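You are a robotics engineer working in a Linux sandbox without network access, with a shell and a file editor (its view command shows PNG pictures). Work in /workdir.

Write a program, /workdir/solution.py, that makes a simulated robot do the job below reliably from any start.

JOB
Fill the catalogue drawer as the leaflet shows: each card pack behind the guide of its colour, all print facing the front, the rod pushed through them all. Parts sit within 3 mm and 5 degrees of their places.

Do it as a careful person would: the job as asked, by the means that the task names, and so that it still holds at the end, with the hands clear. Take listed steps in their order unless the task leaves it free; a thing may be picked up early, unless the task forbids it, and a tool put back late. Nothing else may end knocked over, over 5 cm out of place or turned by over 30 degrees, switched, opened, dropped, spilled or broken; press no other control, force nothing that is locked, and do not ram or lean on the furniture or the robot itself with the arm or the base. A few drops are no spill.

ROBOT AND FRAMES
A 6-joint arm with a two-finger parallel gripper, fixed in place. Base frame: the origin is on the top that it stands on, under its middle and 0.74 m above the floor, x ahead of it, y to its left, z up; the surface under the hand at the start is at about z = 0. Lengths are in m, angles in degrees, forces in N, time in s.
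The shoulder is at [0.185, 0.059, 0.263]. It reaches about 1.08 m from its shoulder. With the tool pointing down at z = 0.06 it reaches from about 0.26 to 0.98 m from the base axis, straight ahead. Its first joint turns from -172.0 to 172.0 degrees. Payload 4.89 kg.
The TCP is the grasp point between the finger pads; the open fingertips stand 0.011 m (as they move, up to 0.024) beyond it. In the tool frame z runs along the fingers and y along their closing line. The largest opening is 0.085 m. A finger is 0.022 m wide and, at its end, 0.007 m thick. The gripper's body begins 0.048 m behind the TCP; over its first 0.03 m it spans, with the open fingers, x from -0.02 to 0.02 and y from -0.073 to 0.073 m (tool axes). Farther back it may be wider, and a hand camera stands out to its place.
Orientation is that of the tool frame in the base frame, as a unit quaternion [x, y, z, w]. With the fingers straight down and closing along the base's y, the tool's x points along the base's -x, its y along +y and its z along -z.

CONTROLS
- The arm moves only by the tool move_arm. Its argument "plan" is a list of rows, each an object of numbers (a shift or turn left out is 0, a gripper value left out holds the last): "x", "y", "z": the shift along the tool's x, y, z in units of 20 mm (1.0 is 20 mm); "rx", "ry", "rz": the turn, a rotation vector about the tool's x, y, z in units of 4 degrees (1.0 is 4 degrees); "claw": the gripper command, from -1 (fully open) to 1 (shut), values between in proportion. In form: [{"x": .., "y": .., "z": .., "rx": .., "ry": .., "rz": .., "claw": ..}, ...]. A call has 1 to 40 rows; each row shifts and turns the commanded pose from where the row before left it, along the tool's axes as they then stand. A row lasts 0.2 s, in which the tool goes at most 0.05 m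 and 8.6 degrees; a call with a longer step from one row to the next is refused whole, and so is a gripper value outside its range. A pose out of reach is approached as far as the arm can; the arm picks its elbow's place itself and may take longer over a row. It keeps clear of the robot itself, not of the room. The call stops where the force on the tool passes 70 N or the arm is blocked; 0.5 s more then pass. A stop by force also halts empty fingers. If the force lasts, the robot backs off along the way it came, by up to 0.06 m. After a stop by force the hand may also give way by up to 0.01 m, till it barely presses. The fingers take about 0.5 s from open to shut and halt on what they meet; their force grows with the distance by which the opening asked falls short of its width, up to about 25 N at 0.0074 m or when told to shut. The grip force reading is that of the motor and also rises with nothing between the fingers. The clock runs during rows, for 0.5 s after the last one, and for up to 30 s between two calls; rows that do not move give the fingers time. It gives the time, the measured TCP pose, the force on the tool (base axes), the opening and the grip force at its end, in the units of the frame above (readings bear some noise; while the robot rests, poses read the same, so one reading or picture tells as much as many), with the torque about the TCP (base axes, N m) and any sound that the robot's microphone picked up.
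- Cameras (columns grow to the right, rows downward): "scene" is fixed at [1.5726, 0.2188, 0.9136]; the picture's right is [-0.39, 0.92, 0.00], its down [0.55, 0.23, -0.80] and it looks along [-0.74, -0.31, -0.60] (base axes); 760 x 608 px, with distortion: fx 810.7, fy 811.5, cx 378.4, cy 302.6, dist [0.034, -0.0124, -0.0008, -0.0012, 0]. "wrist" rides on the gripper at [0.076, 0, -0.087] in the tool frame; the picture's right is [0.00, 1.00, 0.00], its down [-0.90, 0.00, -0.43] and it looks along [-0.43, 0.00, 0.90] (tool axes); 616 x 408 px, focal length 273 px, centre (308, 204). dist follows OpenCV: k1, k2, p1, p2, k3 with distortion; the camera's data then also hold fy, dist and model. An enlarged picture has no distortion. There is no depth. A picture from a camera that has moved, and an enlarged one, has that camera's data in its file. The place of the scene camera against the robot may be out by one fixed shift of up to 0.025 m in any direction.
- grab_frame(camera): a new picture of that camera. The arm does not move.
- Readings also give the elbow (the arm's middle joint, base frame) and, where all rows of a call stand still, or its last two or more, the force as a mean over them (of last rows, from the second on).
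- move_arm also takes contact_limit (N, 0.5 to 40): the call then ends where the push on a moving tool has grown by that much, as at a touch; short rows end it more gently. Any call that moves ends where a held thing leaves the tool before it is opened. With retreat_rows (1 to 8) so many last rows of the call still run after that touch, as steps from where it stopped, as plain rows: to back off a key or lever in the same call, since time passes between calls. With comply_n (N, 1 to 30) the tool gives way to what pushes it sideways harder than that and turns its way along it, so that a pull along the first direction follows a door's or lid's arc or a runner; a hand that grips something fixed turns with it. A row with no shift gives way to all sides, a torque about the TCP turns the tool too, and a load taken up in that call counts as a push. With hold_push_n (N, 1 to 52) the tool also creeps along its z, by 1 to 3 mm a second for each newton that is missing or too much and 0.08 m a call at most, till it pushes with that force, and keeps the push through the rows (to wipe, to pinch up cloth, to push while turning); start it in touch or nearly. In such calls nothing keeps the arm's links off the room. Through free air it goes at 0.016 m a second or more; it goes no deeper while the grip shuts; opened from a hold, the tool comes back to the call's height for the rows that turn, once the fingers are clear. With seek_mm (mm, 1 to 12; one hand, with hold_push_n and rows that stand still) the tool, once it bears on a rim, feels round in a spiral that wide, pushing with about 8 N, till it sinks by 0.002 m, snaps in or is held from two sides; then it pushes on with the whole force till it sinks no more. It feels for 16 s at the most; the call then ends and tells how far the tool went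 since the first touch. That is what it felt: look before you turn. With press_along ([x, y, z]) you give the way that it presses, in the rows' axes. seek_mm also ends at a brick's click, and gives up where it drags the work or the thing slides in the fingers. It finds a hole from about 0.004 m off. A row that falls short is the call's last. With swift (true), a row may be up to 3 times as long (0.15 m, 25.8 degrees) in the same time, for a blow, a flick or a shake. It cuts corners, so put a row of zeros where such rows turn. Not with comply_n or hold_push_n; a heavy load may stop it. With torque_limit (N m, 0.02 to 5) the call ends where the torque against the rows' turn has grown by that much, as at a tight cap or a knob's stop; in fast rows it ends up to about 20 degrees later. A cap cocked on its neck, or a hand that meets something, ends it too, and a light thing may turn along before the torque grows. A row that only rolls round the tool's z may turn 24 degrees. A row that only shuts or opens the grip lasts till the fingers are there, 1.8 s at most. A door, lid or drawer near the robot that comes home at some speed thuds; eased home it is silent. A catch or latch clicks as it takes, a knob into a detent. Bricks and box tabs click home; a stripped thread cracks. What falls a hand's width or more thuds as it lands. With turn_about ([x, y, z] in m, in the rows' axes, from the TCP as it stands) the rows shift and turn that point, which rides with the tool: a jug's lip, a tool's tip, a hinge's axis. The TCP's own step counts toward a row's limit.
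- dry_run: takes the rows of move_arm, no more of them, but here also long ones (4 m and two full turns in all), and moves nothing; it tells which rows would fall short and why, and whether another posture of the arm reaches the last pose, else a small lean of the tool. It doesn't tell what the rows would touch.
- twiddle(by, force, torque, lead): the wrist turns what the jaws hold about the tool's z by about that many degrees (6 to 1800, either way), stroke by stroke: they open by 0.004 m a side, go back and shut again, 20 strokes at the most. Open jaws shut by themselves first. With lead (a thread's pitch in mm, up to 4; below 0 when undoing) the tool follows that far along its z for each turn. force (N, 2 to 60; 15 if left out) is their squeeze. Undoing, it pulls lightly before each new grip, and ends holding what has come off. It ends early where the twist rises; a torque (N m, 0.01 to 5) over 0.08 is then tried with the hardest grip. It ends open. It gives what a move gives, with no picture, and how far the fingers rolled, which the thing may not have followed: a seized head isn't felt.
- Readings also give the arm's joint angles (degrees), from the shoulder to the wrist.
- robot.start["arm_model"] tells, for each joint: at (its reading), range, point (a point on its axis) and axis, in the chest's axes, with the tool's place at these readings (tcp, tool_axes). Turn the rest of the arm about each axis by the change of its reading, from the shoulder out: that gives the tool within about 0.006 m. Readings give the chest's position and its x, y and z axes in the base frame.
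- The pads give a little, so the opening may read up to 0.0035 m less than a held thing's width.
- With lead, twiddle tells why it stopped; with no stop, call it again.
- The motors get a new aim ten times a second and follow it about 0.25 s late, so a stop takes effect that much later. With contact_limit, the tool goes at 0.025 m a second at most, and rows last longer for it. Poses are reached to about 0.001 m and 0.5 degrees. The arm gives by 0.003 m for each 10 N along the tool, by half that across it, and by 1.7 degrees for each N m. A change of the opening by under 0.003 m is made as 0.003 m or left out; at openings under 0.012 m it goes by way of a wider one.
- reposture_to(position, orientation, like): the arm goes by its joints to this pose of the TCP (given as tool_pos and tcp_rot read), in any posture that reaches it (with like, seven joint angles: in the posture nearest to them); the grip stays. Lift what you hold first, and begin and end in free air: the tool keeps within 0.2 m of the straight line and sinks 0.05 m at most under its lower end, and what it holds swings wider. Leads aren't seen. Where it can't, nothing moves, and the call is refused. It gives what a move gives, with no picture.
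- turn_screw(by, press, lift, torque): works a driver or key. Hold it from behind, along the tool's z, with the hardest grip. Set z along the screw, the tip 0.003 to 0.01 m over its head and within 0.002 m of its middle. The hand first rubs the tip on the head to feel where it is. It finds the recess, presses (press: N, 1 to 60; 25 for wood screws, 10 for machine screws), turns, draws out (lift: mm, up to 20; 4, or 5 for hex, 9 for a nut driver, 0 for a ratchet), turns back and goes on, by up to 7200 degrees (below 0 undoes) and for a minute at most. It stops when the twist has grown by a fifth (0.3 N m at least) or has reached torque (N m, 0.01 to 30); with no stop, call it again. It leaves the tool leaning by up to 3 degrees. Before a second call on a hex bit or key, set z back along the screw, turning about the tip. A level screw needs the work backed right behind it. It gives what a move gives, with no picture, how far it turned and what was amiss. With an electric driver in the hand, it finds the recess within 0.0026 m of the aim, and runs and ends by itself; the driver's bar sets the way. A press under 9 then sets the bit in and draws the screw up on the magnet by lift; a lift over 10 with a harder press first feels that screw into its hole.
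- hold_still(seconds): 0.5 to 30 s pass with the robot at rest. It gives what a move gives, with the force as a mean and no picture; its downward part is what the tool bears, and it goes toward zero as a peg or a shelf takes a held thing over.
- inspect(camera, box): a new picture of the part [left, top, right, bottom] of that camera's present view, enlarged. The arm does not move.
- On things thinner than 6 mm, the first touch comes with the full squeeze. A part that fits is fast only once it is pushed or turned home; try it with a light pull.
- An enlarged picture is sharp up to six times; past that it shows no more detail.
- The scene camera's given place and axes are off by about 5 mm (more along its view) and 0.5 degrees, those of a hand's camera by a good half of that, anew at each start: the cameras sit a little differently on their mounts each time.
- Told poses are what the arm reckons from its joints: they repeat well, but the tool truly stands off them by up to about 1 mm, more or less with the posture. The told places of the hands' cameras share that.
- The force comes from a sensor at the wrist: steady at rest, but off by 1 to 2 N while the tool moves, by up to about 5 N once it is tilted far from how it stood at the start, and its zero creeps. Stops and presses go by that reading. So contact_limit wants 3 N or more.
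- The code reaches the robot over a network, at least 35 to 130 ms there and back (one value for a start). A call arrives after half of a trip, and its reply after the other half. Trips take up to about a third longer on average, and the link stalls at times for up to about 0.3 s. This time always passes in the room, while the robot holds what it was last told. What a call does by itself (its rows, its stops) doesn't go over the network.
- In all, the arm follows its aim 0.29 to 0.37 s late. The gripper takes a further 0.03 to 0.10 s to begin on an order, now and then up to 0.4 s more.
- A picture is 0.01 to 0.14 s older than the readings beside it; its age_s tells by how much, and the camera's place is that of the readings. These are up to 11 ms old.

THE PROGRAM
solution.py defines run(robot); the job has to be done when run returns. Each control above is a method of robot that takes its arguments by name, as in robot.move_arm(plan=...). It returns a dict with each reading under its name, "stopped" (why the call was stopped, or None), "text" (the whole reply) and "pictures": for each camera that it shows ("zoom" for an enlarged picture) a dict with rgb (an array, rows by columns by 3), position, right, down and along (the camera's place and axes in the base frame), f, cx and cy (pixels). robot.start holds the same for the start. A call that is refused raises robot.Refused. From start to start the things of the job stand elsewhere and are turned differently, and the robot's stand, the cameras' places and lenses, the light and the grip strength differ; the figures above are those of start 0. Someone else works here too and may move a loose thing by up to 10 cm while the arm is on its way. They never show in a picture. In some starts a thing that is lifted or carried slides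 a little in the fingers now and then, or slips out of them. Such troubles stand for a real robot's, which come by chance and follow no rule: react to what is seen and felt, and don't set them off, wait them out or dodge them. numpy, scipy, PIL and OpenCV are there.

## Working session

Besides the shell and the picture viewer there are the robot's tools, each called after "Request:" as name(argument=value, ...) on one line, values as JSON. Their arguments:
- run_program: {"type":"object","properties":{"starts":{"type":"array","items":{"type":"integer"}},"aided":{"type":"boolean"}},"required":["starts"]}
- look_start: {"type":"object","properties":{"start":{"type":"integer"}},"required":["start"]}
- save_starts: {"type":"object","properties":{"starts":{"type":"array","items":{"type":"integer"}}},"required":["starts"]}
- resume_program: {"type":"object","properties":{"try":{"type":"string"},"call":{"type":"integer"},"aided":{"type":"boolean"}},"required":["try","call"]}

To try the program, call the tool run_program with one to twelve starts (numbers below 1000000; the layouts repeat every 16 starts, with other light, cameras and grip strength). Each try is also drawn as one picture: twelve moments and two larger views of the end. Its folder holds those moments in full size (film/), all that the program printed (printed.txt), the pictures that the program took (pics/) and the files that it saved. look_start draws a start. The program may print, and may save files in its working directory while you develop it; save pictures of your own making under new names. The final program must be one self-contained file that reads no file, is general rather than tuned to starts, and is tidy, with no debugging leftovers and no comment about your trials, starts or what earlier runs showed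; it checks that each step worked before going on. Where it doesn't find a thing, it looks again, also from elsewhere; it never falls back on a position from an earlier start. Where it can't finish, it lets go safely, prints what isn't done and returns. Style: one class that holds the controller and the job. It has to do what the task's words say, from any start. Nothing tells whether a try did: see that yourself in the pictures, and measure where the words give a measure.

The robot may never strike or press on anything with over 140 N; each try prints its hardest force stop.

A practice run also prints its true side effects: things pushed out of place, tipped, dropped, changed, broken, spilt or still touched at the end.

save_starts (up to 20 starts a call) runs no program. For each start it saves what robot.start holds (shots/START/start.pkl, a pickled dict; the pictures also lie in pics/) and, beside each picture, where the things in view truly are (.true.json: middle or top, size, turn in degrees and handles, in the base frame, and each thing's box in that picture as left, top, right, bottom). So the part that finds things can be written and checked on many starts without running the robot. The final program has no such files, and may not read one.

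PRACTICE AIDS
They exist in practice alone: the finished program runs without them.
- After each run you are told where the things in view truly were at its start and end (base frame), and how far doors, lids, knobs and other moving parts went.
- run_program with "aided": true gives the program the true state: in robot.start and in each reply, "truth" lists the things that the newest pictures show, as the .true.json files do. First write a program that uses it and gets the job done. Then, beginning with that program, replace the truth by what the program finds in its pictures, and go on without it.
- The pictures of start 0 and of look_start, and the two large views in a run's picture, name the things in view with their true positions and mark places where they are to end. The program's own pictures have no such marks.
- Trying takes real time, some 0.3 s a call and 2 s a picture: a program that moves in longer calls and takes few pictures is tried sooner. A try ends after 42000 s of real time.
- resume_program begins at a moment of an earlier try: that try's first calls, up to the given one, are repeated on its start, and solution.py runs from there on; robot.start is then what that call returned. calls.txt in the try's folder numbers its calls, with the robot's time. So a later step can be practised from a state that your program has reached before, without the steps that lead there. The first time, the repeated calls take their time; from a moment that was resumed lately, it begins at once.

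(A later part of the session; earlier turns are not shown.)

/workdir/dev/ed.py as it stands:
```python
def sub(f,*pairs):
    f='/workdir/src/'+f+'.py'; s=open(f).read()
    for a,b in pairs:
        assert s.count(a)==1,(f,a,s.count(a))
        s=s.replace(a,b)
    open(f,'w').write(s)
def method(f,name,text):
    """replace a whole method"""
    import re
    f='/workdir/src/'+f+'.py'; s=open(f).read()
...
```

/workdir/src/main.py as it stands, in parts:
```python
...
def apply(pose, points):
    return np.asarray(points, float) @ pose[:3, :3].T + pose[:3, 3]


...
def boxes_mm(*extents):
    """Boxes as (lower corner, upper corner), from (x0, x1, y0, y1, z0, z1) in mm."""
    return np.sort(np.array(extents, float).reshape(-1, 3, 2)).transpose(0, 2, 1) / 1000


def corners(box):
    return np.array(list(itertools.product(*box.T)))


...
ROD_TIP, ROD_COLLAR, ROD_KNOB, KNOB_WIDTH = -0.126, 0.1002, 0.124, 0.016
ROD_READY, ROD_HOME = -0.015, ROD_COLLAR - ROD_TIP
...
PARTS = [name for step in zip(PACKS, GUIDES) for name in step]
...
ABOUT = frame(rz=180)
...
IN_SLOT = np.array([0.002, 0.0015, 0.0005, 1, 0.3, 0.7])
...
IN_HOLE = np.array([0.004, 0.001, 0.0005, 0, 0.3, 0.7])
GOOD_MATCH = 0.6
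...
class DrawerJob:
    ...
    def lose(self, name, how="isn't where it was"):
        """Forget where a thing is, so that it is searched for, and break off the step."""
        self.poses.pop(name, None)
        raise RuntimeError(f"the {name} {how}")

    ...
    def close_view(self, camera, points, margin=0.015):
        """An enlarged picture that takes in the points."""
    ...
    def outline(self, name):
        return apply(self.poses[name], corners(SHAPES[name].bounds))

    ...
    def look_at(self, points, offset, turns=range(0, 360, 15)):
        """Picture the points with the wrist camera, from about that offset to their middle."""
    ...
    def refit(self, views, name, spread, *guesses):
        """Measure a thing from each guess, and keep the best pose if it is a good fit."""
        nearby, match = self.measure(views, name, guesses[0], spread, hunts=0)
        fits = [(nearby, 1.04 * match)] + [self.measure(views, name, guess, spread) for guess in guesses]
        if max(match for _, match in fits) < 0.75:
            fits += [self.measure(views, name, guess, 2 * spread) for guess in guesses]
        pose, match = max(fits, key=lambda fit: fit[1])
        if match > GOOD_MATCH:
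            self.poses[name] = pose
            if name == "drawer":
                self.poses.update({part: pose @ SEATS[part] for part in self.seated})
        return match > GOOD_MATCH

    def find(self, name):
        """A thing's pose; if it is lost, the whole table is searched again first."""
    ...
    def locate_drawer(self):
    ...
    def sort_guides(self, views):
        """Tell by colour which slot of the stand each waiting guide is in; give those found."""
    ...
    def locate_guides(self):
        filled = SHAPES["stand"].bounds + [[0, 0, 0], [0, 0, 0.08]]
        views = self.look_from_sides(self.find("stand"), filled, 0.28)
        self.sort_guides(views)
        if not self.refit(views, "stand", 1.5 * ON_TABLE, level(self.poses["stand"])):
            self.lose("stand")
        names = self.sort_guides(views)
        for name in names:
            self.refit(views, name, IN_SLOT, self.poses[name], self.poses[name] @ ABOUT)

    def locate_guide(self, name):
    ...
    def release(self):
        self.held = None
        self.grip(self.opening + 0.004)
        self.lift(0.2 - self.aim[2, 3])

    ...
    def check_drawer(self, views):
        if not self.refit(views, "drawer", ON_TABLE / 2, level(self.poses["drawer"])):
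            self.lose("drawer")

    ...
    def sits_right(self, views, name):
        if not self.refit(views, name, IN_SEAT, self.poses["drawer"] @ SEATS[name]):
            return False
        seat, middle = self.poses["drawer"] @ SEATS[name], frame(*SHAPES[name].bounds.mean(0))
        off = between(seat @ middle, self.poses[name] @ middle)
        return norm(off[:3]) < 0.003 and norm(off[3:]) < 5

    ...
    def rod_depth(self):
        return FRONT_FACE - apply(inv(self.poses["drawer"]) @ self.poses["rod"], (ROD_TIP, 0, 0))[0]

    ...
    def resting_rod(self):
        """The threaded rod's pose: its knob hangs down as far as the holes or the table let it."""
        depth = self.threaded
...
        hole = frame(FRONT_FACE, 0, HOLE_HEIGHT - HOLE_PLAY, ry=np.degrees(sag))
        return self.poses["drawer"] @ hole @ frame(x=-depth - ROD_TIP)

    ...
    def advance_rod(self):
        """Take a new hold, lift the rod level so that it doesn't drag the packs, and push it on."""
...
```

```bash
cd /workdir && cat src/d.py; cat dev/debug.py dev/mk.sh dev/ed.py dev/res.py dev/x9.py dev/mover.py dev/tr.sh dev/lg.sh; ls runs | tail -30
```

```text
    # ------------------------------------------------------------------------------ the rod

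    def rod_at(self, depth):
        """The rod's pose when its tip is that far behind the drawer's front face."""
        return self.poses["drawer"] @ frame(x=FRONT_FACE - depth - ROD_TIP, z=HOLE_HEIGHT)

    def rod_depth(self):
        return FRONT_FACE - apply(inv(self.poses["drawer"]) @ self.poses["rod"], (ROD_TIP, 0, 0))[0]

    def stroke_end(self, grasp, depth):
        """How deep the hand can bring the rod from that depth on, without a new hold."""
        depths = np.r_[np.arange(depth, ROD_HOME, 0.003), ROD_HOME]
        poses = np.array([self.rod_at(each) @ grasp for each in depths])
        free = self.clearance(poses, ["rod"], width_at("rod", grasp) + 0.005, bare=True) > 0.004
        free &= apply(inv(self.poses["drawer"]), poses[:, :3, 3])[:, 0] > FRONT_FACE + 0.027
        return depths[max(np.cumprod(free).sum() - 1, 0)] if reachable(poses[0]) else depth

    def longest_stroke(self, holds, depth, enough):
        """Of holds given as (x, z, tilt, turn), the one that gets the rod farthest, and how far."""
        ends = [self.stroke_end(pinch(*hold), depth) for hold in holds]
        best = np.argmax([(end if end < enough else enough + 0.01) - 0.0003 * abs(hold[2])
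                          for hold, end in zip(holds, ends)])
        return pinch(*holds[best]), ends[best]

    def rod_grasp(self):
        """A grasp that takes the rod from where it lies well into the drawer, or None."""
        holds = itertools.product(np.arange(-0.03, 0.045, 0.008), [-0.006], range(0, -31, -5), (180, 0))
        holds = [hold for hold in holds if self.can_take("rod", pinch(*hold))]
        grasp, end = self.longest_stroke(holds, ROD_READY, 0.11) if holds else (None, 0)
        return grasp if end > 0.04 else None

    def turn_for_rod(self):
        """The least turn of the drawer that leaves the rod room in front of it."""
        drawer, options = self.poses["drawer"], []
        lane = np.array([(FRONT_FACE + x, 0, HOLE_HEIGHT) for x in np.arange(0.02, 0.27, 0.01)])
        sides = SHAPES["drawer"].starts[::4, :3]
        for turn in range(-24, 25, 2):
            pose = drawer @ PIVOT @ frame(rz=turn) @ inv(PIVOT)
            strayed = between(self.drawer_home, pose)
            ahead, beside = (self.room(apply(pose, points), ["drawer", *SEATS]).min()
                             for points in (lane, sides))
            if turn == 0:
                options.append((min(ahead, 0.029) + 0.003, turn, pose))
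            elif abs(strayed[5]) < 26.5 and norm(strayed[:2]) < 0.04 and beside > 0.004:
                options.append((min(ahead, 0.029) - 0.00015 * abs(turn), turn, pose))
        try:
            for _, turn, self.poses["drawer"] in sorted(options, key=lambda option: -option[0]):
                if self.rod_grasp() is not None:
                    return turn
            raise RuntimeError("there is no room for the rod in front of the drawer")
        finally:
            self.poses["drawer"] = drawer

    def turn_drawer(self, turn):
        """Swing the drawer's front aside by pushing on the end of its front board."""
        side = -np.sign(turn)
        touch = frame(FRONT_FACE - 0.008, side * 0.088, FRONT_TOP - 0.018 + FINGERTIP, rz=-90) @ DOWN
        ready = self.poses["drawer"] @ frame(y=side * 0.007) @ touch
        self.grip(0)
        self.travel(raised(ready, 0.05))
        arc = [self.poses["drawer"] @ PIVOT @ frame(rz=angle) @ inv(PIVOT) @ touch
               for angle in np.linspace(0, turn, 5)]
        if self.feel([(ready, 0.008)]):
            self.feel([(pose, 0.004) for pose in arc], 25)
            self.poses["drawer"] = level(self.aim @ inv(touch))
            self.move(self.poses["drawer"] @ frame(y=side * 0.007) @ touch)
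        self.lift(0.09)

    def clear_way(self):
        for _ in range(4):
            self.locate_drawer()
            turn = self.turn_for_rod()
            if turn == 0:
                return
            self.turn_drawer(turn)
        raise RuntimeError("there is no room for the rod in front of the drawer")

    def take_rod(self):
        self.locate_rod()
        self.clear_way()
        self.pick("rod", self.rod_grasp(), IN_SLOT)
        heights = np.arange(0.012, 0.05, 0.002)
        self.lift(heights[self.clearance(np.array([raised(self.aim, z) for z in heights])).argmax()])

    def show_rod(self):
        """Hold the rod over the drawer, across the scene camera's view, and measure it there."""
        place = self.find("drawer")[:2, 3]
        across = heading(self.lenses["scene"].told)
        options = [frame(*place, 0.14, rz=across + turn) @ inv(self.in_hand) for turn in (0, 180)]
        self.travel(min(options, key=lambda pose: (not reachable(pose), len(sweep(self.aim, pose)))))
        self.check_hold()

    def way_to_hole(self):
        """Tool poses that bring the rod down, with its knob swung aside if need be, and in line."""
        grasp, ready, ways = inv(self.in_hand), self.rod_at(ROD_READY), []
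        for swing in range(-24, 25, 2):
            beside = ready @ frame(ROD_TIP, 0, 0.005, rz=swing) @ frame(-ROD_TIP) @ grasp
            ways.append(np.r_[sweep(raised(beside, 0.11), beside, 0.005),
                              sweep(beside, ready @ grasp, 0.005)])
        return min(ways, key=lambda way: overreach(way) + 0.02 * len(way)
                   + (np.maximum(1 - self.clearance(way) / 0.02, 0) ** 3).sum())

    def start_rod(self):
        """Bring the rod's tip through the drawer's front, and on as far as one grip allows."""
        if self.held != "rod":
            self.take_rod()
        self.show_rod()
        way = self.way_to_hole()
        self.travel(way[0])
        try:
            if not self.follow(way, contact_limit=4):
                raise RuntimeError("the rod met something on its way down")
            self.check_drawer([self.close_view("scene", self.outline("drawer"))])
            self.enter_hole()
        except RuntimeError:
            self.follow(way[norm(way - self.aim, axis=(1, 2)).argmin()::-1])
            raise
        self.threaded = self.rod_depth()
        self.release()

    def enter_hole(self):
        grasp = inv(self.in_hand)
        end = self.stroke_end(grasp, ROD_READY)
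        for y, z in 0.002 * np.array([(0, 0), (0, 1), (0, -1), (1, 0), (-1, 0)]):
            before, inside = (self.rod_at(depth) @ frame(0, y, z) @ grasp for depth in (-0.005, 0.012))
            if self.feel([(before, 0.003), (inside, 0.0015)], 6):
                self.feel([(self.rod_at(depth) @ grasp, 0.003) for depth in (0.013, end)], 8)
                if self.rod_depth() > min(end - 0.005, 0.06):
                    return
            self.move(self.aim @ self.in_hand @ frame(x=self.rod_depth() + 0.005) @ grasp, 0.005)
        raise RuntimeError("the rod doesn't go into its hole")

    def resting_rod(self):
        """The threaded rod's pose: its knob hangs down as far as the holes or the table let it."""
        depth = self.threaded
        sag = min(2 * HOLE_PLAY / (depth - 0.008), 0.0092 / (0.25 - depth)) if depth < 0.175 else 0
        hole = frame(FRONT_FACE, 0, HOLE_HEIGHT - HOLE_PLAY, ry=np.degrees(sag))
        return self.poses["drawer"] @ hole @ frame(x=-depth - ROD_TIP)

    def gauge_rod(self):
        """Measure how deep the rod is in."""
        self.find("drawer")
        guess = self.poses["rod"] = self.resting_rod()
        outside = apply(guess, corners(boxes_mm((1000 * (ROD_TIP + self.threaded), 130, -20, 20, 0, 9))[0]))
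        views = [self.look_at(outside, 0.05 * guess[:3, 0] + [0, 0, 0.24])]
        self.check_drawer([self.close_view("scene", self.outline("drawer"))])
        if not self.refit(views, "rod", IN_HOLE, self.resting_rod()):
            self.lose("rod")
        self.threaded = self.rod_depth()
        self.poses["rod"] = self.resting_rod()

    def advance_rod(self):
        """Take a new hold, lift the rod level so that it doesn't drag the packs, and push it on."""
        places = [*np.arange(ROD_COLLAR - 0.018, ROD_TIP + self.threaded + 0.035, -0.012), ROD_KNOB]
        holds = [hold for hold in itertools.product(places, [-0.004], range(10, -31, -10), (180, 0))
                 if self.can_take("rod", pinch(*hold))]
        if not holds:
            raise RuntimeError("there is no room to take hold of the rod")
        grasp, end = self.longest_stroke(holds, self.threaded, ROD_HOME)
        self.hover("rod", grasp)
        self.close_on("rod", grasp)
        legs = [(self.threaded, 0.002), (max(self.threaded, end - 0.005), 0.003),
                (end + 0.003 * (end == ROD_HOME), 0.0007)]
        try:
            self.feel([(self.rod_at(depth) @ frame(z=-0.001) @ grasp, pace) for depth, pace in legs], 5)
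        finally:
            self.poses["rod"] = self.tool @ inv(grasp)
            self.threaded = min(self.rod_depth(), ROD_HOME)
        self.release()

    def push_rod_home(self):
        for _ in range(6):
            self.gauge_rod()
            if self.threaded > ROD_HOME - 0.0015:
                return
            self.advance_rod()
        raise RuntimeError("the rod doesn't go all the way in")

    # ------------------------------------------------------------------------------ the job

    def persist(self, step, *arguments):
        """Do a step; after a setback, draw back and go at it again."""
        for tries_left in range(4, -1, -1):
            try:
                return step(*arguments)
            except RuntimeError as trouble:
                if not tries_left:
                    raise
                print(f"Trying again: {trouble}.")
                self.rise(0.23)

    def check_all(self):
        views = self.locate_drawer() + [self.close_view("scene", self.outline("drawer"))]
        drawer = self.poses["drawer"]
        knob = apply(drawer, corners(boxes_mm((105, 150, -30, 30, 0, 40))[0]))
        front = [self.look_at(knob, 0.07 * drawer[:3, 0] + [0, 0, 0.23])]
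        self.seated = [name for name in SEATS if self.sits_right(views + front, name)]

    def run(self):
        try:
            self.persist(self.get_bearings)
            for name in PARTS:
                self.persist(self.file_part, name)
            self.persist(self.start_rod)
            self.persist(self.push_rod_home)
            self.persist(self.check_all)
        except (RuntimeError, self.robot.Refused) as trouble:
            print(f"Stopping: {trouble}.")
        missing = [name for name in (*PARTS, "rod") if name not in self.seated]
        print(f"Not in place: {', '.join(missing)}." if missing else "The drawer is filled.")


def run(robot):
    DrawerJob(robot).run()


# ======================= development only =======================
import time as _time, pickle as _pickle, traceback as _tb
np.set_printoptions(suppress=True, linewidth=220, precision=2)
_LOG = open('log.txt', 'w')
def P(*a): print(*a, file=_LOG, flush=True)
_NAMES = {"catalogue drawer": "drawer", "brass drawer rod": "rod", "rod cradle": "cradle", "slotted stand": "stand", "leaflet": "leaflet"}
for _c in ORDER: _NAMES[_c + " card pack"] = _c + " pack"; _NAMES[_c + " guide board"] = _c + " guide"
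def MM(v): return np.round(np.asarray(v) * [1e3, 1e3, 1e3, 1, 1, 1], 2)
class Spy:
    def __init__(s, r): s.r = r; s.start = r.start; s.Refused = r.Refused; s.T = {}; s.n = 0; s.clock = 0; s.take(r.start)
    def take(s, d):
        for t in d.get('truth', None) or []:
            if t['name'] in _NAMES: s.T[_NAMES[t['name']]] = t
        s.clock = d.get('clock', s.clock)
    def __getattr__(s, k):
        def f(**kw):
            s.n += 1
            d = getattr(s.r, k)(**kw); s.take(d); s.last = d
            if k == 'move_arm':
                extra = {a: b for a, b in d.items() if 'sound' in a or 'heard' in a}
                P(f"  #{s.n} t={s.clock:.0f} move {len(kw['plan'])} {({a: b for a, b in kw.items() if a != 'plan'} or '')} p={np.round(np.array(d['tool_pos'])*1e3,1)} w={d['gripper_width']*1e3:.1f} F={d['wrist_force']} M={d['moment']}", d['stopped'] or '', extra or '', ' '.join(l for l in d['text'].splitlines() if 'short' in l or 'reach' in l or 'hear' in l or 'thud' in l)[:250])
            return d
        return f
class Dev(DrawerJob):
    def __init__(s, robot):
        s.states = []
        spy = Spy(robot)
        if len(robot.start.get('pictures', {})) < 2:
            spy.start = dict(robot.start, pictures={c: robot.grab_frame(camera=c)['pictures'][c] for c in ('scene', 'wrist')})
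            if 'tool_pos' not in spy.start: spy.start = dict(robot.hold_still(seconds=0.5), pictures=spy.start['pictures'])
        super().__init__(spy)
        if 'RESUME' in globals():
            import base64
            for k, v in _pickle.loads(base64.b64decode(RESUME)).items():
                if k == 'T': spy.T = v
                elif k not in ('n', 'camera', 'tool', 'opening'): setattr(s, k, v)
    def err(s, name, pose):
        t = s.robot.T.get(name)
        if t is None: return ''
        c = apply(pose, SHAPES[name].bounds.mean(0) * [0, 0, 1]) if name != 'leaflet' else apply(pose, [0, .021, .133])
        return f"ERR {np.round((c - t['centre']) * 1e3, 1)} yaw {(heading(pose) - t['yaw'] + 180) % 360 - 180:.1f} tilt {t.get('tilt')}"
    def state(s):
        return dict(mounts=dict(s.mounts), poses=dict(s.poses), leaflet=s.leaflet, grey=dict(s.grey), seated=list(s.seated), held=s.held, in_hand=s.in_hand, tool=s.tool, opening=s.opening, middle=s.middle, aim=s.aim, drawer_home=s.drawer_home, threaded=getattr(s, 'threaded', 0))
    def as_view(s, camera, picture):
        v = super().as_view(camera, picture); v.n = s.robot.n
        if hasattr(s, 'drawer_home'):
            s.states.append(dict(s.state(), n=v.n, camera=camera, T=dict(s.robot.T)))
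            _pickle.dump(s.states, open('states.pkl', 'wb'))
        return v
    def measure(s, views, name, guess, *a, **k):
        t = _time.process_time(); pose, match = super().measure(views, name, guess, *a, **k)
        P(f"measure{'0' if k.get('hunts') == 0 else ''} {name} pics {[v.n for v in views]} match {match:.2f} moved {MM(between(guess, pose))} {s.err(name, pose)} cpu {_time.process_time() - t:.1f}")
        return pose, match
    def search(s, views, name, *a, **k):
        t = _time.process_time(); pose, score = super().search(views, name, *a, **k)
        P(f"search {name} score {score:.2f} at {pose[:3, 3] * 1e3} {s.err(name, pose)} cpu {_time.process_time() - t:.1f}")
        return pose, score
    def calibrate(s, views, *a):
        t = _time.process_time(); m = super().calibrate(views, *a)
        P(f"calibrate {views[0].camera} pics {[v.n for v in views]} mount {MM(between(np.eye(4), s.mounts[views[0].camera]))} {s.err('drawer', s.poses['drawer'])} cpu {_time.process_time() - t:.1f}")
        return m
    def facing(s, views, name, pose):
        inks = [[round(float(s.ink(v, name, p)), 2) for v in views] for p in (pose, pose @ ABOUT)]
        P('ink', name, inks)
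        pose = super().facing(views, name, pose); P('facing', name, s.err(name, pose)); return pose
    def check_hold(s, *a, **k):
        r = super().check_hold(*a, **k)
        P('HOLD', s.held, 'tool in part', MM(between(DOWN if s.in_hand[0, 0] > 0 else ABOUT @ DOWN, inv(s.in_hand))), 'vs seat', MM(between(s.poses['drawer'] @ SEATS[s.held], s.poses[s.held])))
        return r
    def feel(s, *a, **k):
        r = super().feel(*a, **k)
        if s.held: P('    feel', r, 'vs seat', MM(between(s.poses['drawer'] @ SEATS[s.held], s.poses[s.held])))
        return r
    def sits_right(s, views, name):
        r = super().sits_right(views, name)
        m = frame(*SHAPES[name].bounds.mean(0))
        P('SITS', name, r, MM(between(s.poses['drawer'] @ SEATS[name] @ m, s.poses[name] @ m)) if name in s.poses else '')
        if name != 'rod' and name in s.poses: P('  back ink', [round(float(s.ink(v, name, s.poses[name] @ ABOUT)), 2) for v in views])
        return r
    def close_on(s, name, g):
        P('CLOSE', name, apply(g, (0, 0, FINGERTIP)) * 1e3, 'along', g[:3, 2], 'dir', np.sign(g[0, 0])); return super().close_on(name, g)
    def choose_grasp(s, name):
        g = super().choose_grasp(name)
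        if g is not None: P('GRASP', name, apply(g, (0, 0, FINGERTIP)) * 1e3, 'tilt', np.degrees(np.arcsin(g[0, 2])).round(), 'dir', np.sign(g[0, 0]))
        return g
def _trace(k):
    def f(s, *a, **kw):
        P(f"> {k} {[x for x in a if isinstance(x, (str, float, int))]} (after call {s.robot.n})")
        try: r = getattr(DrawerJob, k)(s, *a, **kw)
        except Exception as e: P(f"! {k}: {e!r}"); raise
        if isinstance(r, (bool, np.bool_, float)): P(f"< {k} {r}")
        return r
    setattr(Dev, k, f)
for _k in "survey get_bearings locate locate_pack locate_guides locate_rod pick file_part lower_pack lower_guide release let_go in_place clear_way thread_rod nudge set_aside stand_up turn_drawer enter_grooves start_rod take_rod show_rod check_all enter_hole gauge_rod advance_rod locate_guide push_rod_home locate_drawer".split():
    if hasattr(DrawerJob, _k): _trace(_k)
def run(robot):
    job = Dev(robot)
    try: experiment(job)
    except Exception: P(_tb.format_exc()); print(_tb.format_exc()[-100:])
    T = job.robot.T
    if 'drawer' in T:
        D = frame(*T['drawer']['centre'][:2], rz=T['drawer']['yaw']); offs = {}
        if 'drawer' in job.poses and abs(between(D, job.poses['drawer'])[5]) < 1: D = frame(*D[:2, 3], rz=heading(job.poses['drawer']))
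        for n in SEATS:
            if n in T: offs[n] = MM(between(D @ SEATS[n] @ frame(*SHAPES[n].bounds.mean(0) * [0, 0, 1]), frame(*T[n]['centre'], rz=T[n]['yaw'])))[[0, 1, 2, 5]]
        for n in offs: P('TRUE', n, offs[n])
        w = max(offs, key=lambda n: norm(offs[n][:3])); P('WORST', w, offs[w], 'yaw', max(abs(o[3]) for o in offs.values()))
def experiment(job): job.run()
#!/bin/sh
# mk.sh [experiment file]: dev build of solution.py
cd /workdir; cat src/[a-z].py > src/main.py; cat src/main.py dev/debug.py $1 > solution.py; python3 -m py_compile solution.py
def sub(f,*pairs):
    f='/workdir/src/'+f+'.py'; s=open(f).read()
    for a,b in pairs:
        assert s.count(a)==1,(f,a,s.count(a))
        s=s.replace(a,b)
    open(f,'w').write(s)
def method(f,name,text):
    """replace a whole method"""
    import re
    f='/workdir/src/'+f+'.py'; s=open(f).read()
    a=s.index('    def '+name+'('); m=re.search(r'\n\n(    (def |@|# --)|\ndef )',s[a:]); b=a+m.start()+1 if m else len(s)
    open(f,'w').write(s[:a]+text.strip('\n')+'\n'+s[b:] if text else s[:a-1]+s[b:])
# res.py run call : append the state at that picture call to solution.py
import sys,pickle,base64
st=[s for s in pickle.load(open(f'/workdir/runs/{sys.argv[1]}/states.pkl','rb')) if s['n']==int(sys.argv[2])][0]
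open('/workdir/solution.py','a').write(f"\nRESUME={base64.b64encode(pickle.dumps(st))!r}\n")
def experiment(job):
    job.seated=list(PARTS)
    job.persist(job.start_rod); job.persist(job.push_rod_home); job.persist(job.check_all); print(set(SEATS)-set(job.seated))
import sys,pickle,glob,numpy as np
for d in sorted(glob.glob('/workdir/runs/'+sys.argv[1])):
    S=pickle.load(open(d+'/states.pkl','rb')); last={}; touched=set(); out=[]
    for st in S:
        touched.add(st['held'])
        for n,t in st['T'].items():
            if n in last and n not in touched and np.linalg.norm(np.subtract(t['centre'],last[n]))>.004: out.append((st['n'],n,np.round(np.subtract(t['centre'],last[n])*1e3).tolist()))
            last[n]=t['centre']
    if out: print(d[14:],out)
#!/bin/sh
# tr.sh GLOB : true offsets
cd /workdir; for d in runs/$1; do echo "$d $(grep '^TRUE' $d/log.txt | sed 's/TRUE //; s/ pack/P/; s/ guide/G/; s/  */ /g; s/\[ /[/; s/^\(..\)[a-z]*/\1/' | python3 -c "
import sys,re
for l in sys.stdin:
    v=[float(x) for x in re.search(r'\[(.*)\]',l).group(1).split()]
    if '$2' in l or max(map(abs,v))>1.6: print(l.split()[0],'%.1f,%.1f,%.1f,%.0f'%tuple(v),end=' | ')
")"; done
#!/bin/sh
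# lg.sh RUN 'from regex' 'to regex' : compact log
sed -n "/$2/,/${3:-ZZZZ}/p" /workdir/runs/$1/log.txt | grep -v '^measure0' | sed 's/ cpu.*//; s/{.contact_limit.: /{/; s/  */ /g; s/\[ /[/g; s/the force on the tool changed.*//; s/ M=\[[^]]*\]//; s/measure //; s/ pics / /' | cut -c1-150
008_start8
009_start8
010_start8
011_start8
012_start9
013_start9
014_start25
015_start25
016_start25
017_start25
018_start25
019_start25
020_start16
020_start17
020_start18
020_start19
020_start20
020_start21
021_start16
024_start32
024_start34
024_start35
024_start38
024_start39
024_start40
024_start42
024_start43
025_start35
025_start43
026_start32
```

```bash
cd /workdir && sed -n 322,408p src/a.py; python3 dev/mover.py '02*'
```

```text
    steps = 0.5 * np.arange(-count, count + 1)
    line = pixels[:, None] + steps[:, None] * normals[:, None]
    profile = sum(sample(view.image, line + d * tangents[:, None]) for d in (-1.5, 0, 1.5)) / 3
    contrast = norm(profile[:, 2:] - profile[:, :-2], axis=2)
    before, peak, after = contrast[:, :-2], contrast[:, 1:-1], contrast[:, 2:]
    fine = np.clip(0.25 * (before - after) / np.minimum(before - 2 * peak + after, -1e-6), -1, 1)
    plane = np.c_[normals, -(normals * (pixels - view.centre)).sum(1) / view.focal]
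    own = plane @ to_camera[:3, :3]
    slopes = np.c_[own, np.radians(np.cross(starts, own)), -plane, np.radians(np.cross(plane, local))]
    return SimpleNamespace(steps=steps[2:-2], places=steps[2:-2] + fine, scale=scale.mean(),
                           clarity=((peak >= after) & (peak > before)) * np.clip(peak / 6 - 0.5, 0, 1),
                           slopes=slopes * scale[:, None], pieces=np.arange(len(starts)))


def importance(scans, free):
    """Each piece's share in fixing the pose: a short end may count as much as a long side."""
    slopes = [scan.slopes * free / scan.scale / 0.001 for scan in scans]
    every = np.concatenate(slopes)
    doubt = inv(every.T @ every / len(every) + 0.3 * np.eye(12))
    shares = [(part @ doubt * part).sum(1) + 0.5 for part in slopes]
    return [part / sum(map(np.sum, shares)) for part in shares]


def settle(scans, free, total):
    """A robust least-squares step onto the nearest edges, and the share that lie on one."""
    normal, pull, match = np.eye(12), -total, 0.0
    for scan, share in zip(scans, importance(scans, free)):
        best = scan.pieces, (scan.clarity / (1 + (2 * scan.places / scan.steps[0]) ** 2)).argmax(1)
        offsets, clarity = scan.places[best], scan.clarity[best]
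        noise = np.hypot(0.4, 0.00015 * scan.scale)
        match += share @ (clarity * np.exp(-0.5 * (offsets / (noise + 0.0005 * scan.scale)) ** 2))
        weights = clarity / (1 + (offsets / noise / 2) ** 2) ** 2 * min(1, 40 / len(offsets))
        slopes = scan.slopes * free / noise
        normal = normal + slopes.T @ (weights[:, None] * slopes)
        pull = pull + slopes.T @ (weights * offsets / noise)
    return np.linalg.solve(normal, pull), match


def balanced(rgb, grey):
    """The picture in units of the grey, with overexposed white kept white."""
    colours, glare = rgb / grey, np.clip((rgb - 225) / 20, 0, 1)
    return colours + glare * (1.05 * colours.max(2, keepdims=True) - colours)


def colour_map(view, grey, name):
    """How well each pixel has a thing's colour (0 to 1); NaN on the robot's dark parts."""
    hue, saturation, value = cv2.split(cv2.cvtColor(balanced(view.rgb, grey), cv2.COLOR_RGB2HSV))
    middle, tolerance, least, most, dark, bright = COLOURS[name]
    margin = np.minimum.reduce([(tolerance - abs((hue - middle + 180) % 360 - 180)) / 6,
                                (saturation - least) / 0.08, (most - saturation) / 0.08,
                                (value - dark) / (bright - dark) - 0.5])
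    return np.where((value < 0.55) & (saturation < 0.25), np.nan, np.clip(margin + 0.5, 0, 1))


class DrawerJob:
    """The arm's controller, what it knows of the table, and the steps of the job."""

    def __init__(self, robot):
        self.robot = robot
        self.random = np.random.default_rng(0)
        self.held = None
        self.in_hand = None
        self.read(robot.start)
        self.aim = self.tool
        self.mounts = {"wrist": np.eye(4), "scene": np.eye(4)}
        self.lenses = {name: self.as_view(name, robot.start["pictures"][name])
                       for name in self.mounts}
        self.camera_in_tool = inv(self.tool) @ self.lenses["wrist"].told
        scene = self.lenses["scene"].told
        self.middle = scene[:2, 3] + scene[:2, 2] * (0.05 - scene[2, 3]) / scene[2, 2]
        self.grey = {}
        self.poses = {}
        self.leaflet = None
        self.seated = []
        self.drawer_home = None
        self.mistaken = {}
        self.threaded = 0.0

    # ------------------------------------------------------------------------------- motion

    def read(self, reply):
        self.tool = np.eye(4)
        self.tool[:3, :3] = Rotation.from_quat(reply["tcp_rot"]).as_matrix()
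        self.tool[:3, 3] = reply["tool_pos"]
        self.opening = reply["gripper_width"]
        self.force = np.array(reply["wrist_force"])
        if self.held:
020_start17 [(318, 'drawer', [-2.0, 7.0, 0.0])]
020_start18 [(269, 'green pack', [-4.0, 0.0, 0.0]), (347, 'drawer', [-2.0, 27.0, 0.0]), (364, 'drawer', [140.0, 15.0, 0.0])]
020_start20 [(328, 'drawer', [-2.0, 7.0, 0.0])]Traceback (most recent call last):
  File "/workdir/dev/mover.py", line 3, in <module>
    S=pickle.load(open(d+'/states.pkl','rb')); last={}; touched=set(); out=[]
                  ~~~~^^^^^^^^^^^^^^^^^^^^^^
FileNotFoundError: [Errno 2] No such file or directory: '/workdir/runs/021_start16/states.pkl'
```

View /workdir/start0/pics/000_scene.png

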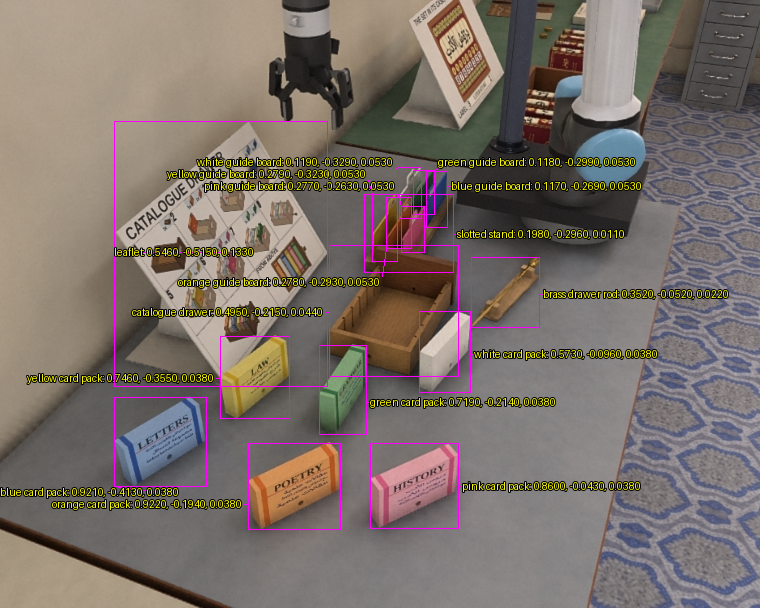

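```bash
cd /workdir && sed -i "s|^    S=pickle.load|    if not glob.glob(d+'/states.pkl'): continue\n    S=pickle.load|" dev/mover.py && python3 dev/mover.py '024*'; cat > /tmp/e.py <<'EOF'
import sys; sys.path.insert(0,'/workdir/dev')
from ed import *
method('d','gauge_rod','''
    def gauge_rod(self):
        """Measure how deep the rod is in."""
        self.find("drawer")
        guess = self.poses["rod"] = self.resting_rod()
        outside = boxes_mm((1000 * (ROD_TIP + self.threaded), 130, -20, 20, 0, 9))[0]
        views = [self.look_at(apply(guess, corners(outside)), guess[:3, :3] @ (0.05, y, 0.24))
                 for y in (-0.06, 0.06)]
        self.check_drawer([self.close_view("scene", self.outline("drawer"))])
        if not self.refit(views, "rod", IN_HOLE, self.resting_rod()):
            self.lose("rod")
        self.threaded = min(self.rod_depth(), ROD_HOME)
        self.poses["rod"] = self.resting_rod()
''')
sub('d',('''            self.threaded = min(self.rod_depth(), ROD_HOME)
        self.release()
''','''            self.threaded = min(self.rod_depth(), ROD_HOME)
        self.release()
        return end == ROD_HOME
'''),('''lift the rod level so that it doesn't drag the packs, and push it on."""''','''lift the rod level so that it doesn't drag the packs, and push it on.

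        Tells whether that stroke was meant to bring it home.
        """'''))
method('d','push_rod_home','''
    def push_rod_home(self):
        self.gauge_rod()
        for _ in range(6):
            last_stroke = self.advance_rod()
            self.gauge_rod()
            if last_stroke and self.threaded > ROD_HOME - 0.002:
                return
        raise RuntimeError("the rod doesn't go all the way in")
''')
sub('b',('''        if match > GOOD_MATCH:
            self.poses[name] = pose
''','''        good = match > GOOD_MATCH - 0.1 * (name == "rod")
        if good:
            self.poses[name] = pose
'''),('''        return match > GOOD_MATCH
''','''        return good
'''),('''        names = self.sort_guides(views)
        for name in names:
            self.refit(views, name, IN_SLOT, self.poses[name], self.poses[name] @ ABOUT)
''','''        for name in self.sort_guides(views):
            if not self.refit(views, name, IN_SLOT, self.poses[name], self.poses[name] @ ABOUT):
                del self.poses[name]
'''))
sub('c',('''        return norm(off[:3]) < 0.003 and''','''        off[2] = max(off[2], 0)
        return norm(off[:3]) < 0.003 and'''))
EOF
python3 /tmp/e.py; dev/mk.sh dev/x9.py; python3 dev/res.py 024_start34 321
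```

```text
024_start32 [(373, 'drawer', [4.0, 0.0, 0.0])]
024_start34 [(338, 'drawer', [-2.0, 26.0, 0.0])]
024_start35 [(349, 'drawer', [1.0, -24.0, 0.0])]
024_start39 [(55, 'orange guide', [-2.0, 20.0, 12.0])]
024_start43 [(328, 'drawer', [-2.0, 7.0, 0.0])]
```

Request:
resume_program(try="024_start34", call=321, aided=true)

```text
start 34: the program ran to its end; ended at 763 s after 117 calls; force stops 0; side effects: none; picture: runs/027_start34/film.png
truly, at the start (base frame, m): catalogue drawer middle [0.462, -0.297, 0.044], turned 176.0 degrees; green card pack middle [0.677, -0.296, 0.038], turned 165.0 degrees; green guide board middle [0.081, -0.295, 0.053], turned 178.0 degrees; pink card pack middle [0.85, -0.113, 0.038], turned 58.0 degrees; pink guide board middle [0.242, -0.272, 0.053], turned 178.0 degrees; yellow card pack middle [0.667, -0.383, 0.038], turned 178.0 degrees; yellow guide board middle [0.239, -0.332, 0.053], turned 178.0 degrees; blue card pack middle [0.927, -0.363, 0.038], turned 170.0 degrees; blue guide board middle [0.082, -0.265, 0.053], turned 178.0 degrees; white card pack middle [0.681, -0.103, 0.038], turned 162.0 degrees; white guide board middle [0.079, -0.325, 0.053], turned 178.0 degrees; orange card pack middle [0.755, -0.204, 0.038], turned -176.0 degrees; orange guide board middle [0.24, -0.302, 0.053], turned 178.0 degrees; brass drawer rod middle [0.329, -0.045, 0.022], turned -156.0 degrees; rod cradle middle [0.31, -0.053, 0.013], turned -156.0 degrees
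truly, at the end (base frame, m): catalogue drawer middle [0.46, -0.271, 0.044], turned 165.0 degrees; green card pack middle [0.391, -0.253, 0.044], turned -105.0 degrees; green guide board middle [0.375, -0.248, 0.054], turned -105.0 degrees; pink card pack middle [0.421, -0.262, 0.044], turned -105.0 degrees; pink guide board middle [0.407, -0.257, 0.054], turned -105.0 degrees; yellow card pack middle [0.453, -0.27, 0.044], turned -105.0 degrees; yellow guide board middle [0.438, -0.266, 0.054], turned -105.0 degrees; blue card pack middle [0.486, -0.279, 0.044], turned -105.0 degrees; blue guide board middle [0.47, -0.274, 0.054], turned -105.0 degrees; white card pack middle [0.518, -0.287, 0.044], turned -105.0 degrees; white guide board middle [0.502, -0.283, 0.054], turned -105.0 degrees; orange card pack middle [0.55, -0.295, 0.044], turned -105.0 degrees; orange guide board middle [0.534, -0.291, 0.054], turned -105.0 degrees; brass drawer rod middle [0.45, -0.269, 0.017], turned 165.0 degrees; slotted stand middle [0.16, -0.299, 0.011], turned 178.0 degrees; rod cradle middle [0.311, -0.054, 0.013], turned -156.0 degrees
{'rod'}
```

```bash
cd /workdir && dev/lg.sh 027_start34 '> push_rod_home' | grep -v 'back ink' | cut -c1-135 | grep -v '^ #.*move [0-9]* p='
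```

```text
> push_rod_home [] (after call 38)
> gauge_rod [] (after call 38)
drawer [43] match 0.89 moved [-0. -0.02 0. 0.02 -0.01 -0.02] ERR [-0.5 -0.1 0. ] yaw -0.4 tilt 0
rod [40, 42] match 0.81 moved [0.14 0.54 0.37 -0. -0.15 -0.09] ERR [-0.1 -0. 0.1] yaw -0.5 tilt 15
> advance_rod [] (after call 43)
CLOSE rod [124. 0. -4.] along [0.5 -0. -0.87] dir 1.0
 #46 t=640 move 8 {4} p=[192.6 -197.8 26.5] w=24.7 F=[0.2, -0.2, 0.6] 
 #48 t=649 move 36 {5} p=[259.2 -216. 35.6] w=15.6 F=[0.0, -0.6, -0.3] 
 feel True vs seat [85.66 0.18 1.85 -0.04 0.06 -0.09]
> release [] (after call 48)
< advance_rod False
> gauge_rod [] (after call 51)
drawer [56] match 0.89 moved [-0. -0. -0. 0.02 -0.01 -0. ] ERR [-0.5 -0.1 -0. ] yaw -0.4 tilt 0
rod [53, 55] match 0.84 moved [1.06 0.17 1.03 -0. -0.41 0.11] ERR [-0.8 0.4 0.6] yaw -0.3 tilt 15
> advance_rod [] (after call 56)
CLOSE rod [82.2 0. -4. ] along [0. 0. -1.] dir -1.0
 #59 t=668 move 9 {4} p=[286.9 -223.9 36. ] w=14.1 F=[0.8, -0.7, 1.5] 
 #61 t=674 move 23 {5} p=[324.1 -233.9 37.5] w=4.6 F=[0.3, -0.6, 0.5] 
 feel True vs seat [48.3 0.03 0.31 -0.11 -0.12 -0.01]
> release [] (after call 61)
< advance_rod False
> gauge_rod [] (after call 64)
drawer [69] match 0.89 moved [0.02 -0. 0.01 0.02 -0.02 0. ] ERR [-0.5 -0.1 0. ] yaw -0.4 tilt 0
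rod [66, 68] match 0.80 moved [-0.49 -0.6 -0.32 0. 0.11 0.21] ERR [-0.1 0.8 -1.1] yaw -0.2 tilt 15
> advance_rod [] (after call 69)
CLOSE rod [124. 0. -4.] along [0. 0. -1.] dir -1.0
 #72 t=692 move 8 {4} p=[283.3 -222.7 36.9] w=24.7 F=[0.4, -0.6, 1.2] 
 #74 t=694 move 24 {5} p=[286.3 -223.6 37.1] w=15.6 F=[0.8, -1.3, 1.2] stopped in row 4: 
 feel False vs seat [45.54 0.15 0.57 -0.05 0.24 -0.01]
> release [] (after call 74)
< advance_rod False
> gauge_rod [] (after call 77)
drawer [82] match 0.90 moved [0. 0.01 0.01 0.01 -0.02 0. ] ERR [-0.5 -0.1 0. ] yaw -0.4 tilt 0
rod [79, 81] match 0.81 moved [-0.56 -0.56 0.61 -0. -0.35 0.39] ERR [-0.3 1. 0.8] yaw -0.0 tilt 15
> advance_rod [] (after call 82)
CLOSE rod [124. 0. -4.] along [0. 0. -1.] dir -1.0
 #85 t=712 move 8 {4} p=[286.4 -224.3 36.5] w=24.7 F=[0.3, -0.9, 1.6] 
 #87 t=718 move 22 {5} p=[323.4 -233.1 36.4] w=15.6 F=[-0.3, -0.8, 0.8] 
 feel True vs seat [7.33 -0.77 -0.61 -0.01 0.02 0.1 ]
> release [] (after call 87)
< advance_rod False
> gauge_rod [] (after call 90)
drawer [95] match 0.90 moved [-0.01 0. 0. 0.01 -0.01 0.01] ERR [-0.5 -0.1 0. ] yaw -0.4 tilt 0
rod [92, 94] match 0.84 moved [-0.46 -0.69 0.44 -0. -0.37 0.07] ERR [-0.6 0. 0.6] yaw -0.3 tilt 15
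> advance_rod [] (after call 95)
CLOSE rod [124. 0. -4.] along [-0.17 0. -0.98] dir -1.0
 #98 t=734 move 8 {4} p=[318.8 -232.9 36.9] w=24.7 F=[0.7, -0.7, 1.5] 
 #100 t=738 move 15 {5} p=[325.4 -234.5 37.3] w=15.6 F=[0.3, -0.7, 1.1] stopped in row 12: 
 feel False vs seat [0.92 0.64 0.54 -0.1 -0.04 -0.18]
> release [] (after call 100)
< advance_rod True
> gauge_rod [] (after call 103)
drawer [108] match 0.90 moved [-0. 0. 0. 0.01 -0.01 0. ] ERR [-0.5 -0.1 0. ] yaw -0.4 tilt 0
rod [105, 107] match 0.84 moved [-0.28 -0.2 0.07 0. -0.22 0.2 ] ERR [-0.7 0.9 0.3] yaw -0.2 tilt 15
> check_all [] (after call 108)
> locate_drawer [] (after call 108)
drawer [110, 112] match 0.88 moved [0.17 -0.23 0.14 -0.04 0.04 -0.01] ERR [-0.6 0.1 0.1] yaw -0.4 tilt 0
drawer [110, 112] match 0.88 moved [17.13 -0.18 0.2 -0.01 0.04 -0.01] ERR [-0.6 0.1 0.2] yaw -0.4 tilt 0
drawer [110, 112] match 0.88 moved [34.14 -0.2 0.19 -0.02 0.04 -0.01] ERR [-0.6 0.1 0.2] yaw -0.4 tilt 0
drawer [110, 112] match 0.88 moved [-16.84 -0.2 0.17 -0.02 0.03 -0.01] ERR [-0.6 0.1 0.2] yaw -0.4 tilt 0
rod [110, 112, 113, 115] match 0.75 moved [2.21 -0.06 3.78 0. -1.25 0.4 ] ERR [-2.3 1.4 4.2] yaw 0.0 tilt 15
rod [110, 112, 113, 115] match 0.71 moved [2.53 -1.37 3.36 -0.03 -1.83 1.08] ERR [-2.3 2.7 3.8] yaw 0.7 tilt 15
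SITS rod False [2.21 -0.04 3.87 0. -1.25 0.4 ]
orange pack [110, 112, 113, 115] match 0.94 moved [-0.74 1.1 -0.48 0.33 -0.04 0.06] ERR [0.1 -0.1 -0.2] yaw -0.3 tilt 0
SITS orange pack True [-0.76 0.9 -0.48 0.36 -0.04 0.07]
white pack [110, 112, 113, 115] match 0.94 moved [-0.16 0.28 -0.16 0.09 -0.09 0.22] ERR [-0.5 0.3 0.1] yaw -0.2 tilt 0
SITS white pack True [-0.2 0.22 -0.17 0.09 -0.09 0.22]
blue pack [110, 112, 113, 115] match 0.90 moved [1.01 2.49 -0.26 1.46 -0.05 0.31] ERR [0.7 -0.5 -0. ] yaw -0.1 tilt 0
SITS blue pack True [1.12 0.33 -0.49 -0.36 -0.07 0.14]
yellow pack [110, 112, 113, 115] match 0.92 moved [1.01 -0.36 -0.13 -0.09 -0.04 0.5 ] ERR [0.1 -0.2 0.1] yaw 0.1 tilt 0
SITS yellow pack True [0.98 -0.33 -0.12 -0.15 -0.04 0.51]
pink pack [110, 112, 113, 115] match 0.95 moved [1.33 -0.73 -0.27 -0.14 0.02 0. ] ERR [-0.2 0.3 -0.1] yaw -0.4 tilt 0
SITS pink pack True [1.23 -1.01 -0.35 -0.66 0.07 0.06]
green pack [110, 112, 113, 115] match 0.93 moved [1.35 0.14 -0.28 -0.29 0.04 0.54] ERR [-1.1 -0.2 -0.1] yaw 0.1 tilt 0
SITS green pack True [1.2 0.1 -0.33 -0.59 0.18 0.5 ]
orange guide [110, 112, 113, 115] match 0.89 moved [-0.25 0.33 -0.08 -0.14 0.12 0.07] ERR [-0.4 -0.2 0.7] yaw -0.3 tilt 0
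SITS orange guide True [-0.21 0.47 -0.07 -0.08 0.06 0.09]
white guide [110, 112, 113, 115] match 0.91 moved [1.79 0.49 0.12 -0.04 -0.44 0.37] ERR [-0.5 -1. 0.9] yaw -0.0 tilt 0
SITS white guide True [1.32 0.57 0.1 0.05 -0.45 0.37]
blue guide [110, 112, 113, 115] match 0.82 moved [0.83 0.03 0.22 -0.45 -0.5 0.33] ERR [-0.2 -0.2 0.9] yaw -0.1 tilt 0
SITS blue guide True [0.4 0.37 0.16 -0.45 -0.44 0.31]
yellow guide [110, 112, 113, 115] match 0.91 moved [1.32 -0.33 -0.88 0.22 0.31 0.06] ERR [-1.2 -0.4 -0.2] yaw -0.3 tilt 0
SITS yellow guide True [1.41 -0.56 -0.6 -0.27 0.32 0.08]
pink guide [110, 112, 113, 115] match 0.87 moved [1.07 0.22 -0.21 -0.2 0.12 -0.09] ERR [-1. -0.4 0.5] yaw -0.5 tilt 0
SITS pink guide True [0.4 0.22 -0.19 -0.5 0.04 -0.04]
green guide [110, 112, 113, 115] match 0.88 moved [1.14 -0.03 -0.02 -0.16 -0.03 0.29] ERR [-1.1 -0.5 0.6] yaw -0.1 tilt 0
SITS green guide True [0.93 0.19 -0. -0. -0.19 0.33]
TRUE rod [0.17 0.73 -0.2 0.4 ]
TRUE orange pack [-0.75 0.14 0. 0.4 ]
TRUE white pack [0.03 0.17 0. 0.4 ]
TRUE blue pack [0.81 0.19 0. 0.4 ]
TRUE yellow pack [0.89 -1.01 0. 0.4 ]
TRUE pink pack [1.68 -0.99 0. 0.4 ]
TRUE green pack [0.96 0.7 0. 0.4 ]
TRUE orange guide [-0.36 0.15 -0.5 0.4 ]
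TRUE white guide [0.42 0.18 -0.5 0.4 ]
TRUE blue guide [0.24 -0.06 -0.5 0.4 ]
TRUE yellow guide [1.02 -0.04 -0.5 0.4 ]
TRUE pink guide [0.57 0.69 -0.5 0.4 ]
TRUE green guide [0.39 0.44 -0.5 0.4 ]
WORST pink pack [1.68 -0.99 0. 0.4 ] yaw 0.4
```

```bash
cd /workdir && cat > /tmp/e.py <<'EOF'
import sys; sys.path.insert(0,'/workdir/dev')
from ed import *
sub('d',('''        for _ in range(6):
            last_stroke''','''        for _ in range(8):
            last_stroke'''),('''ROD_HOME - 0.002:
                return
''','''ROD_HOME - 0.002:
                self.seated.append("rod")
                return
'''))
method('d','check_all','''
    def check_all(self):
        views = self.locate_drawer() + [self.close_view("scene", self.outline("drawer"))]
        self.seated = ["rod"] + [name for name in PARTS if self.sits_right(views, name)]
''')
EOF
python3 /tmp/e.py; dev/mk.sh
```

```text
(no output)
```

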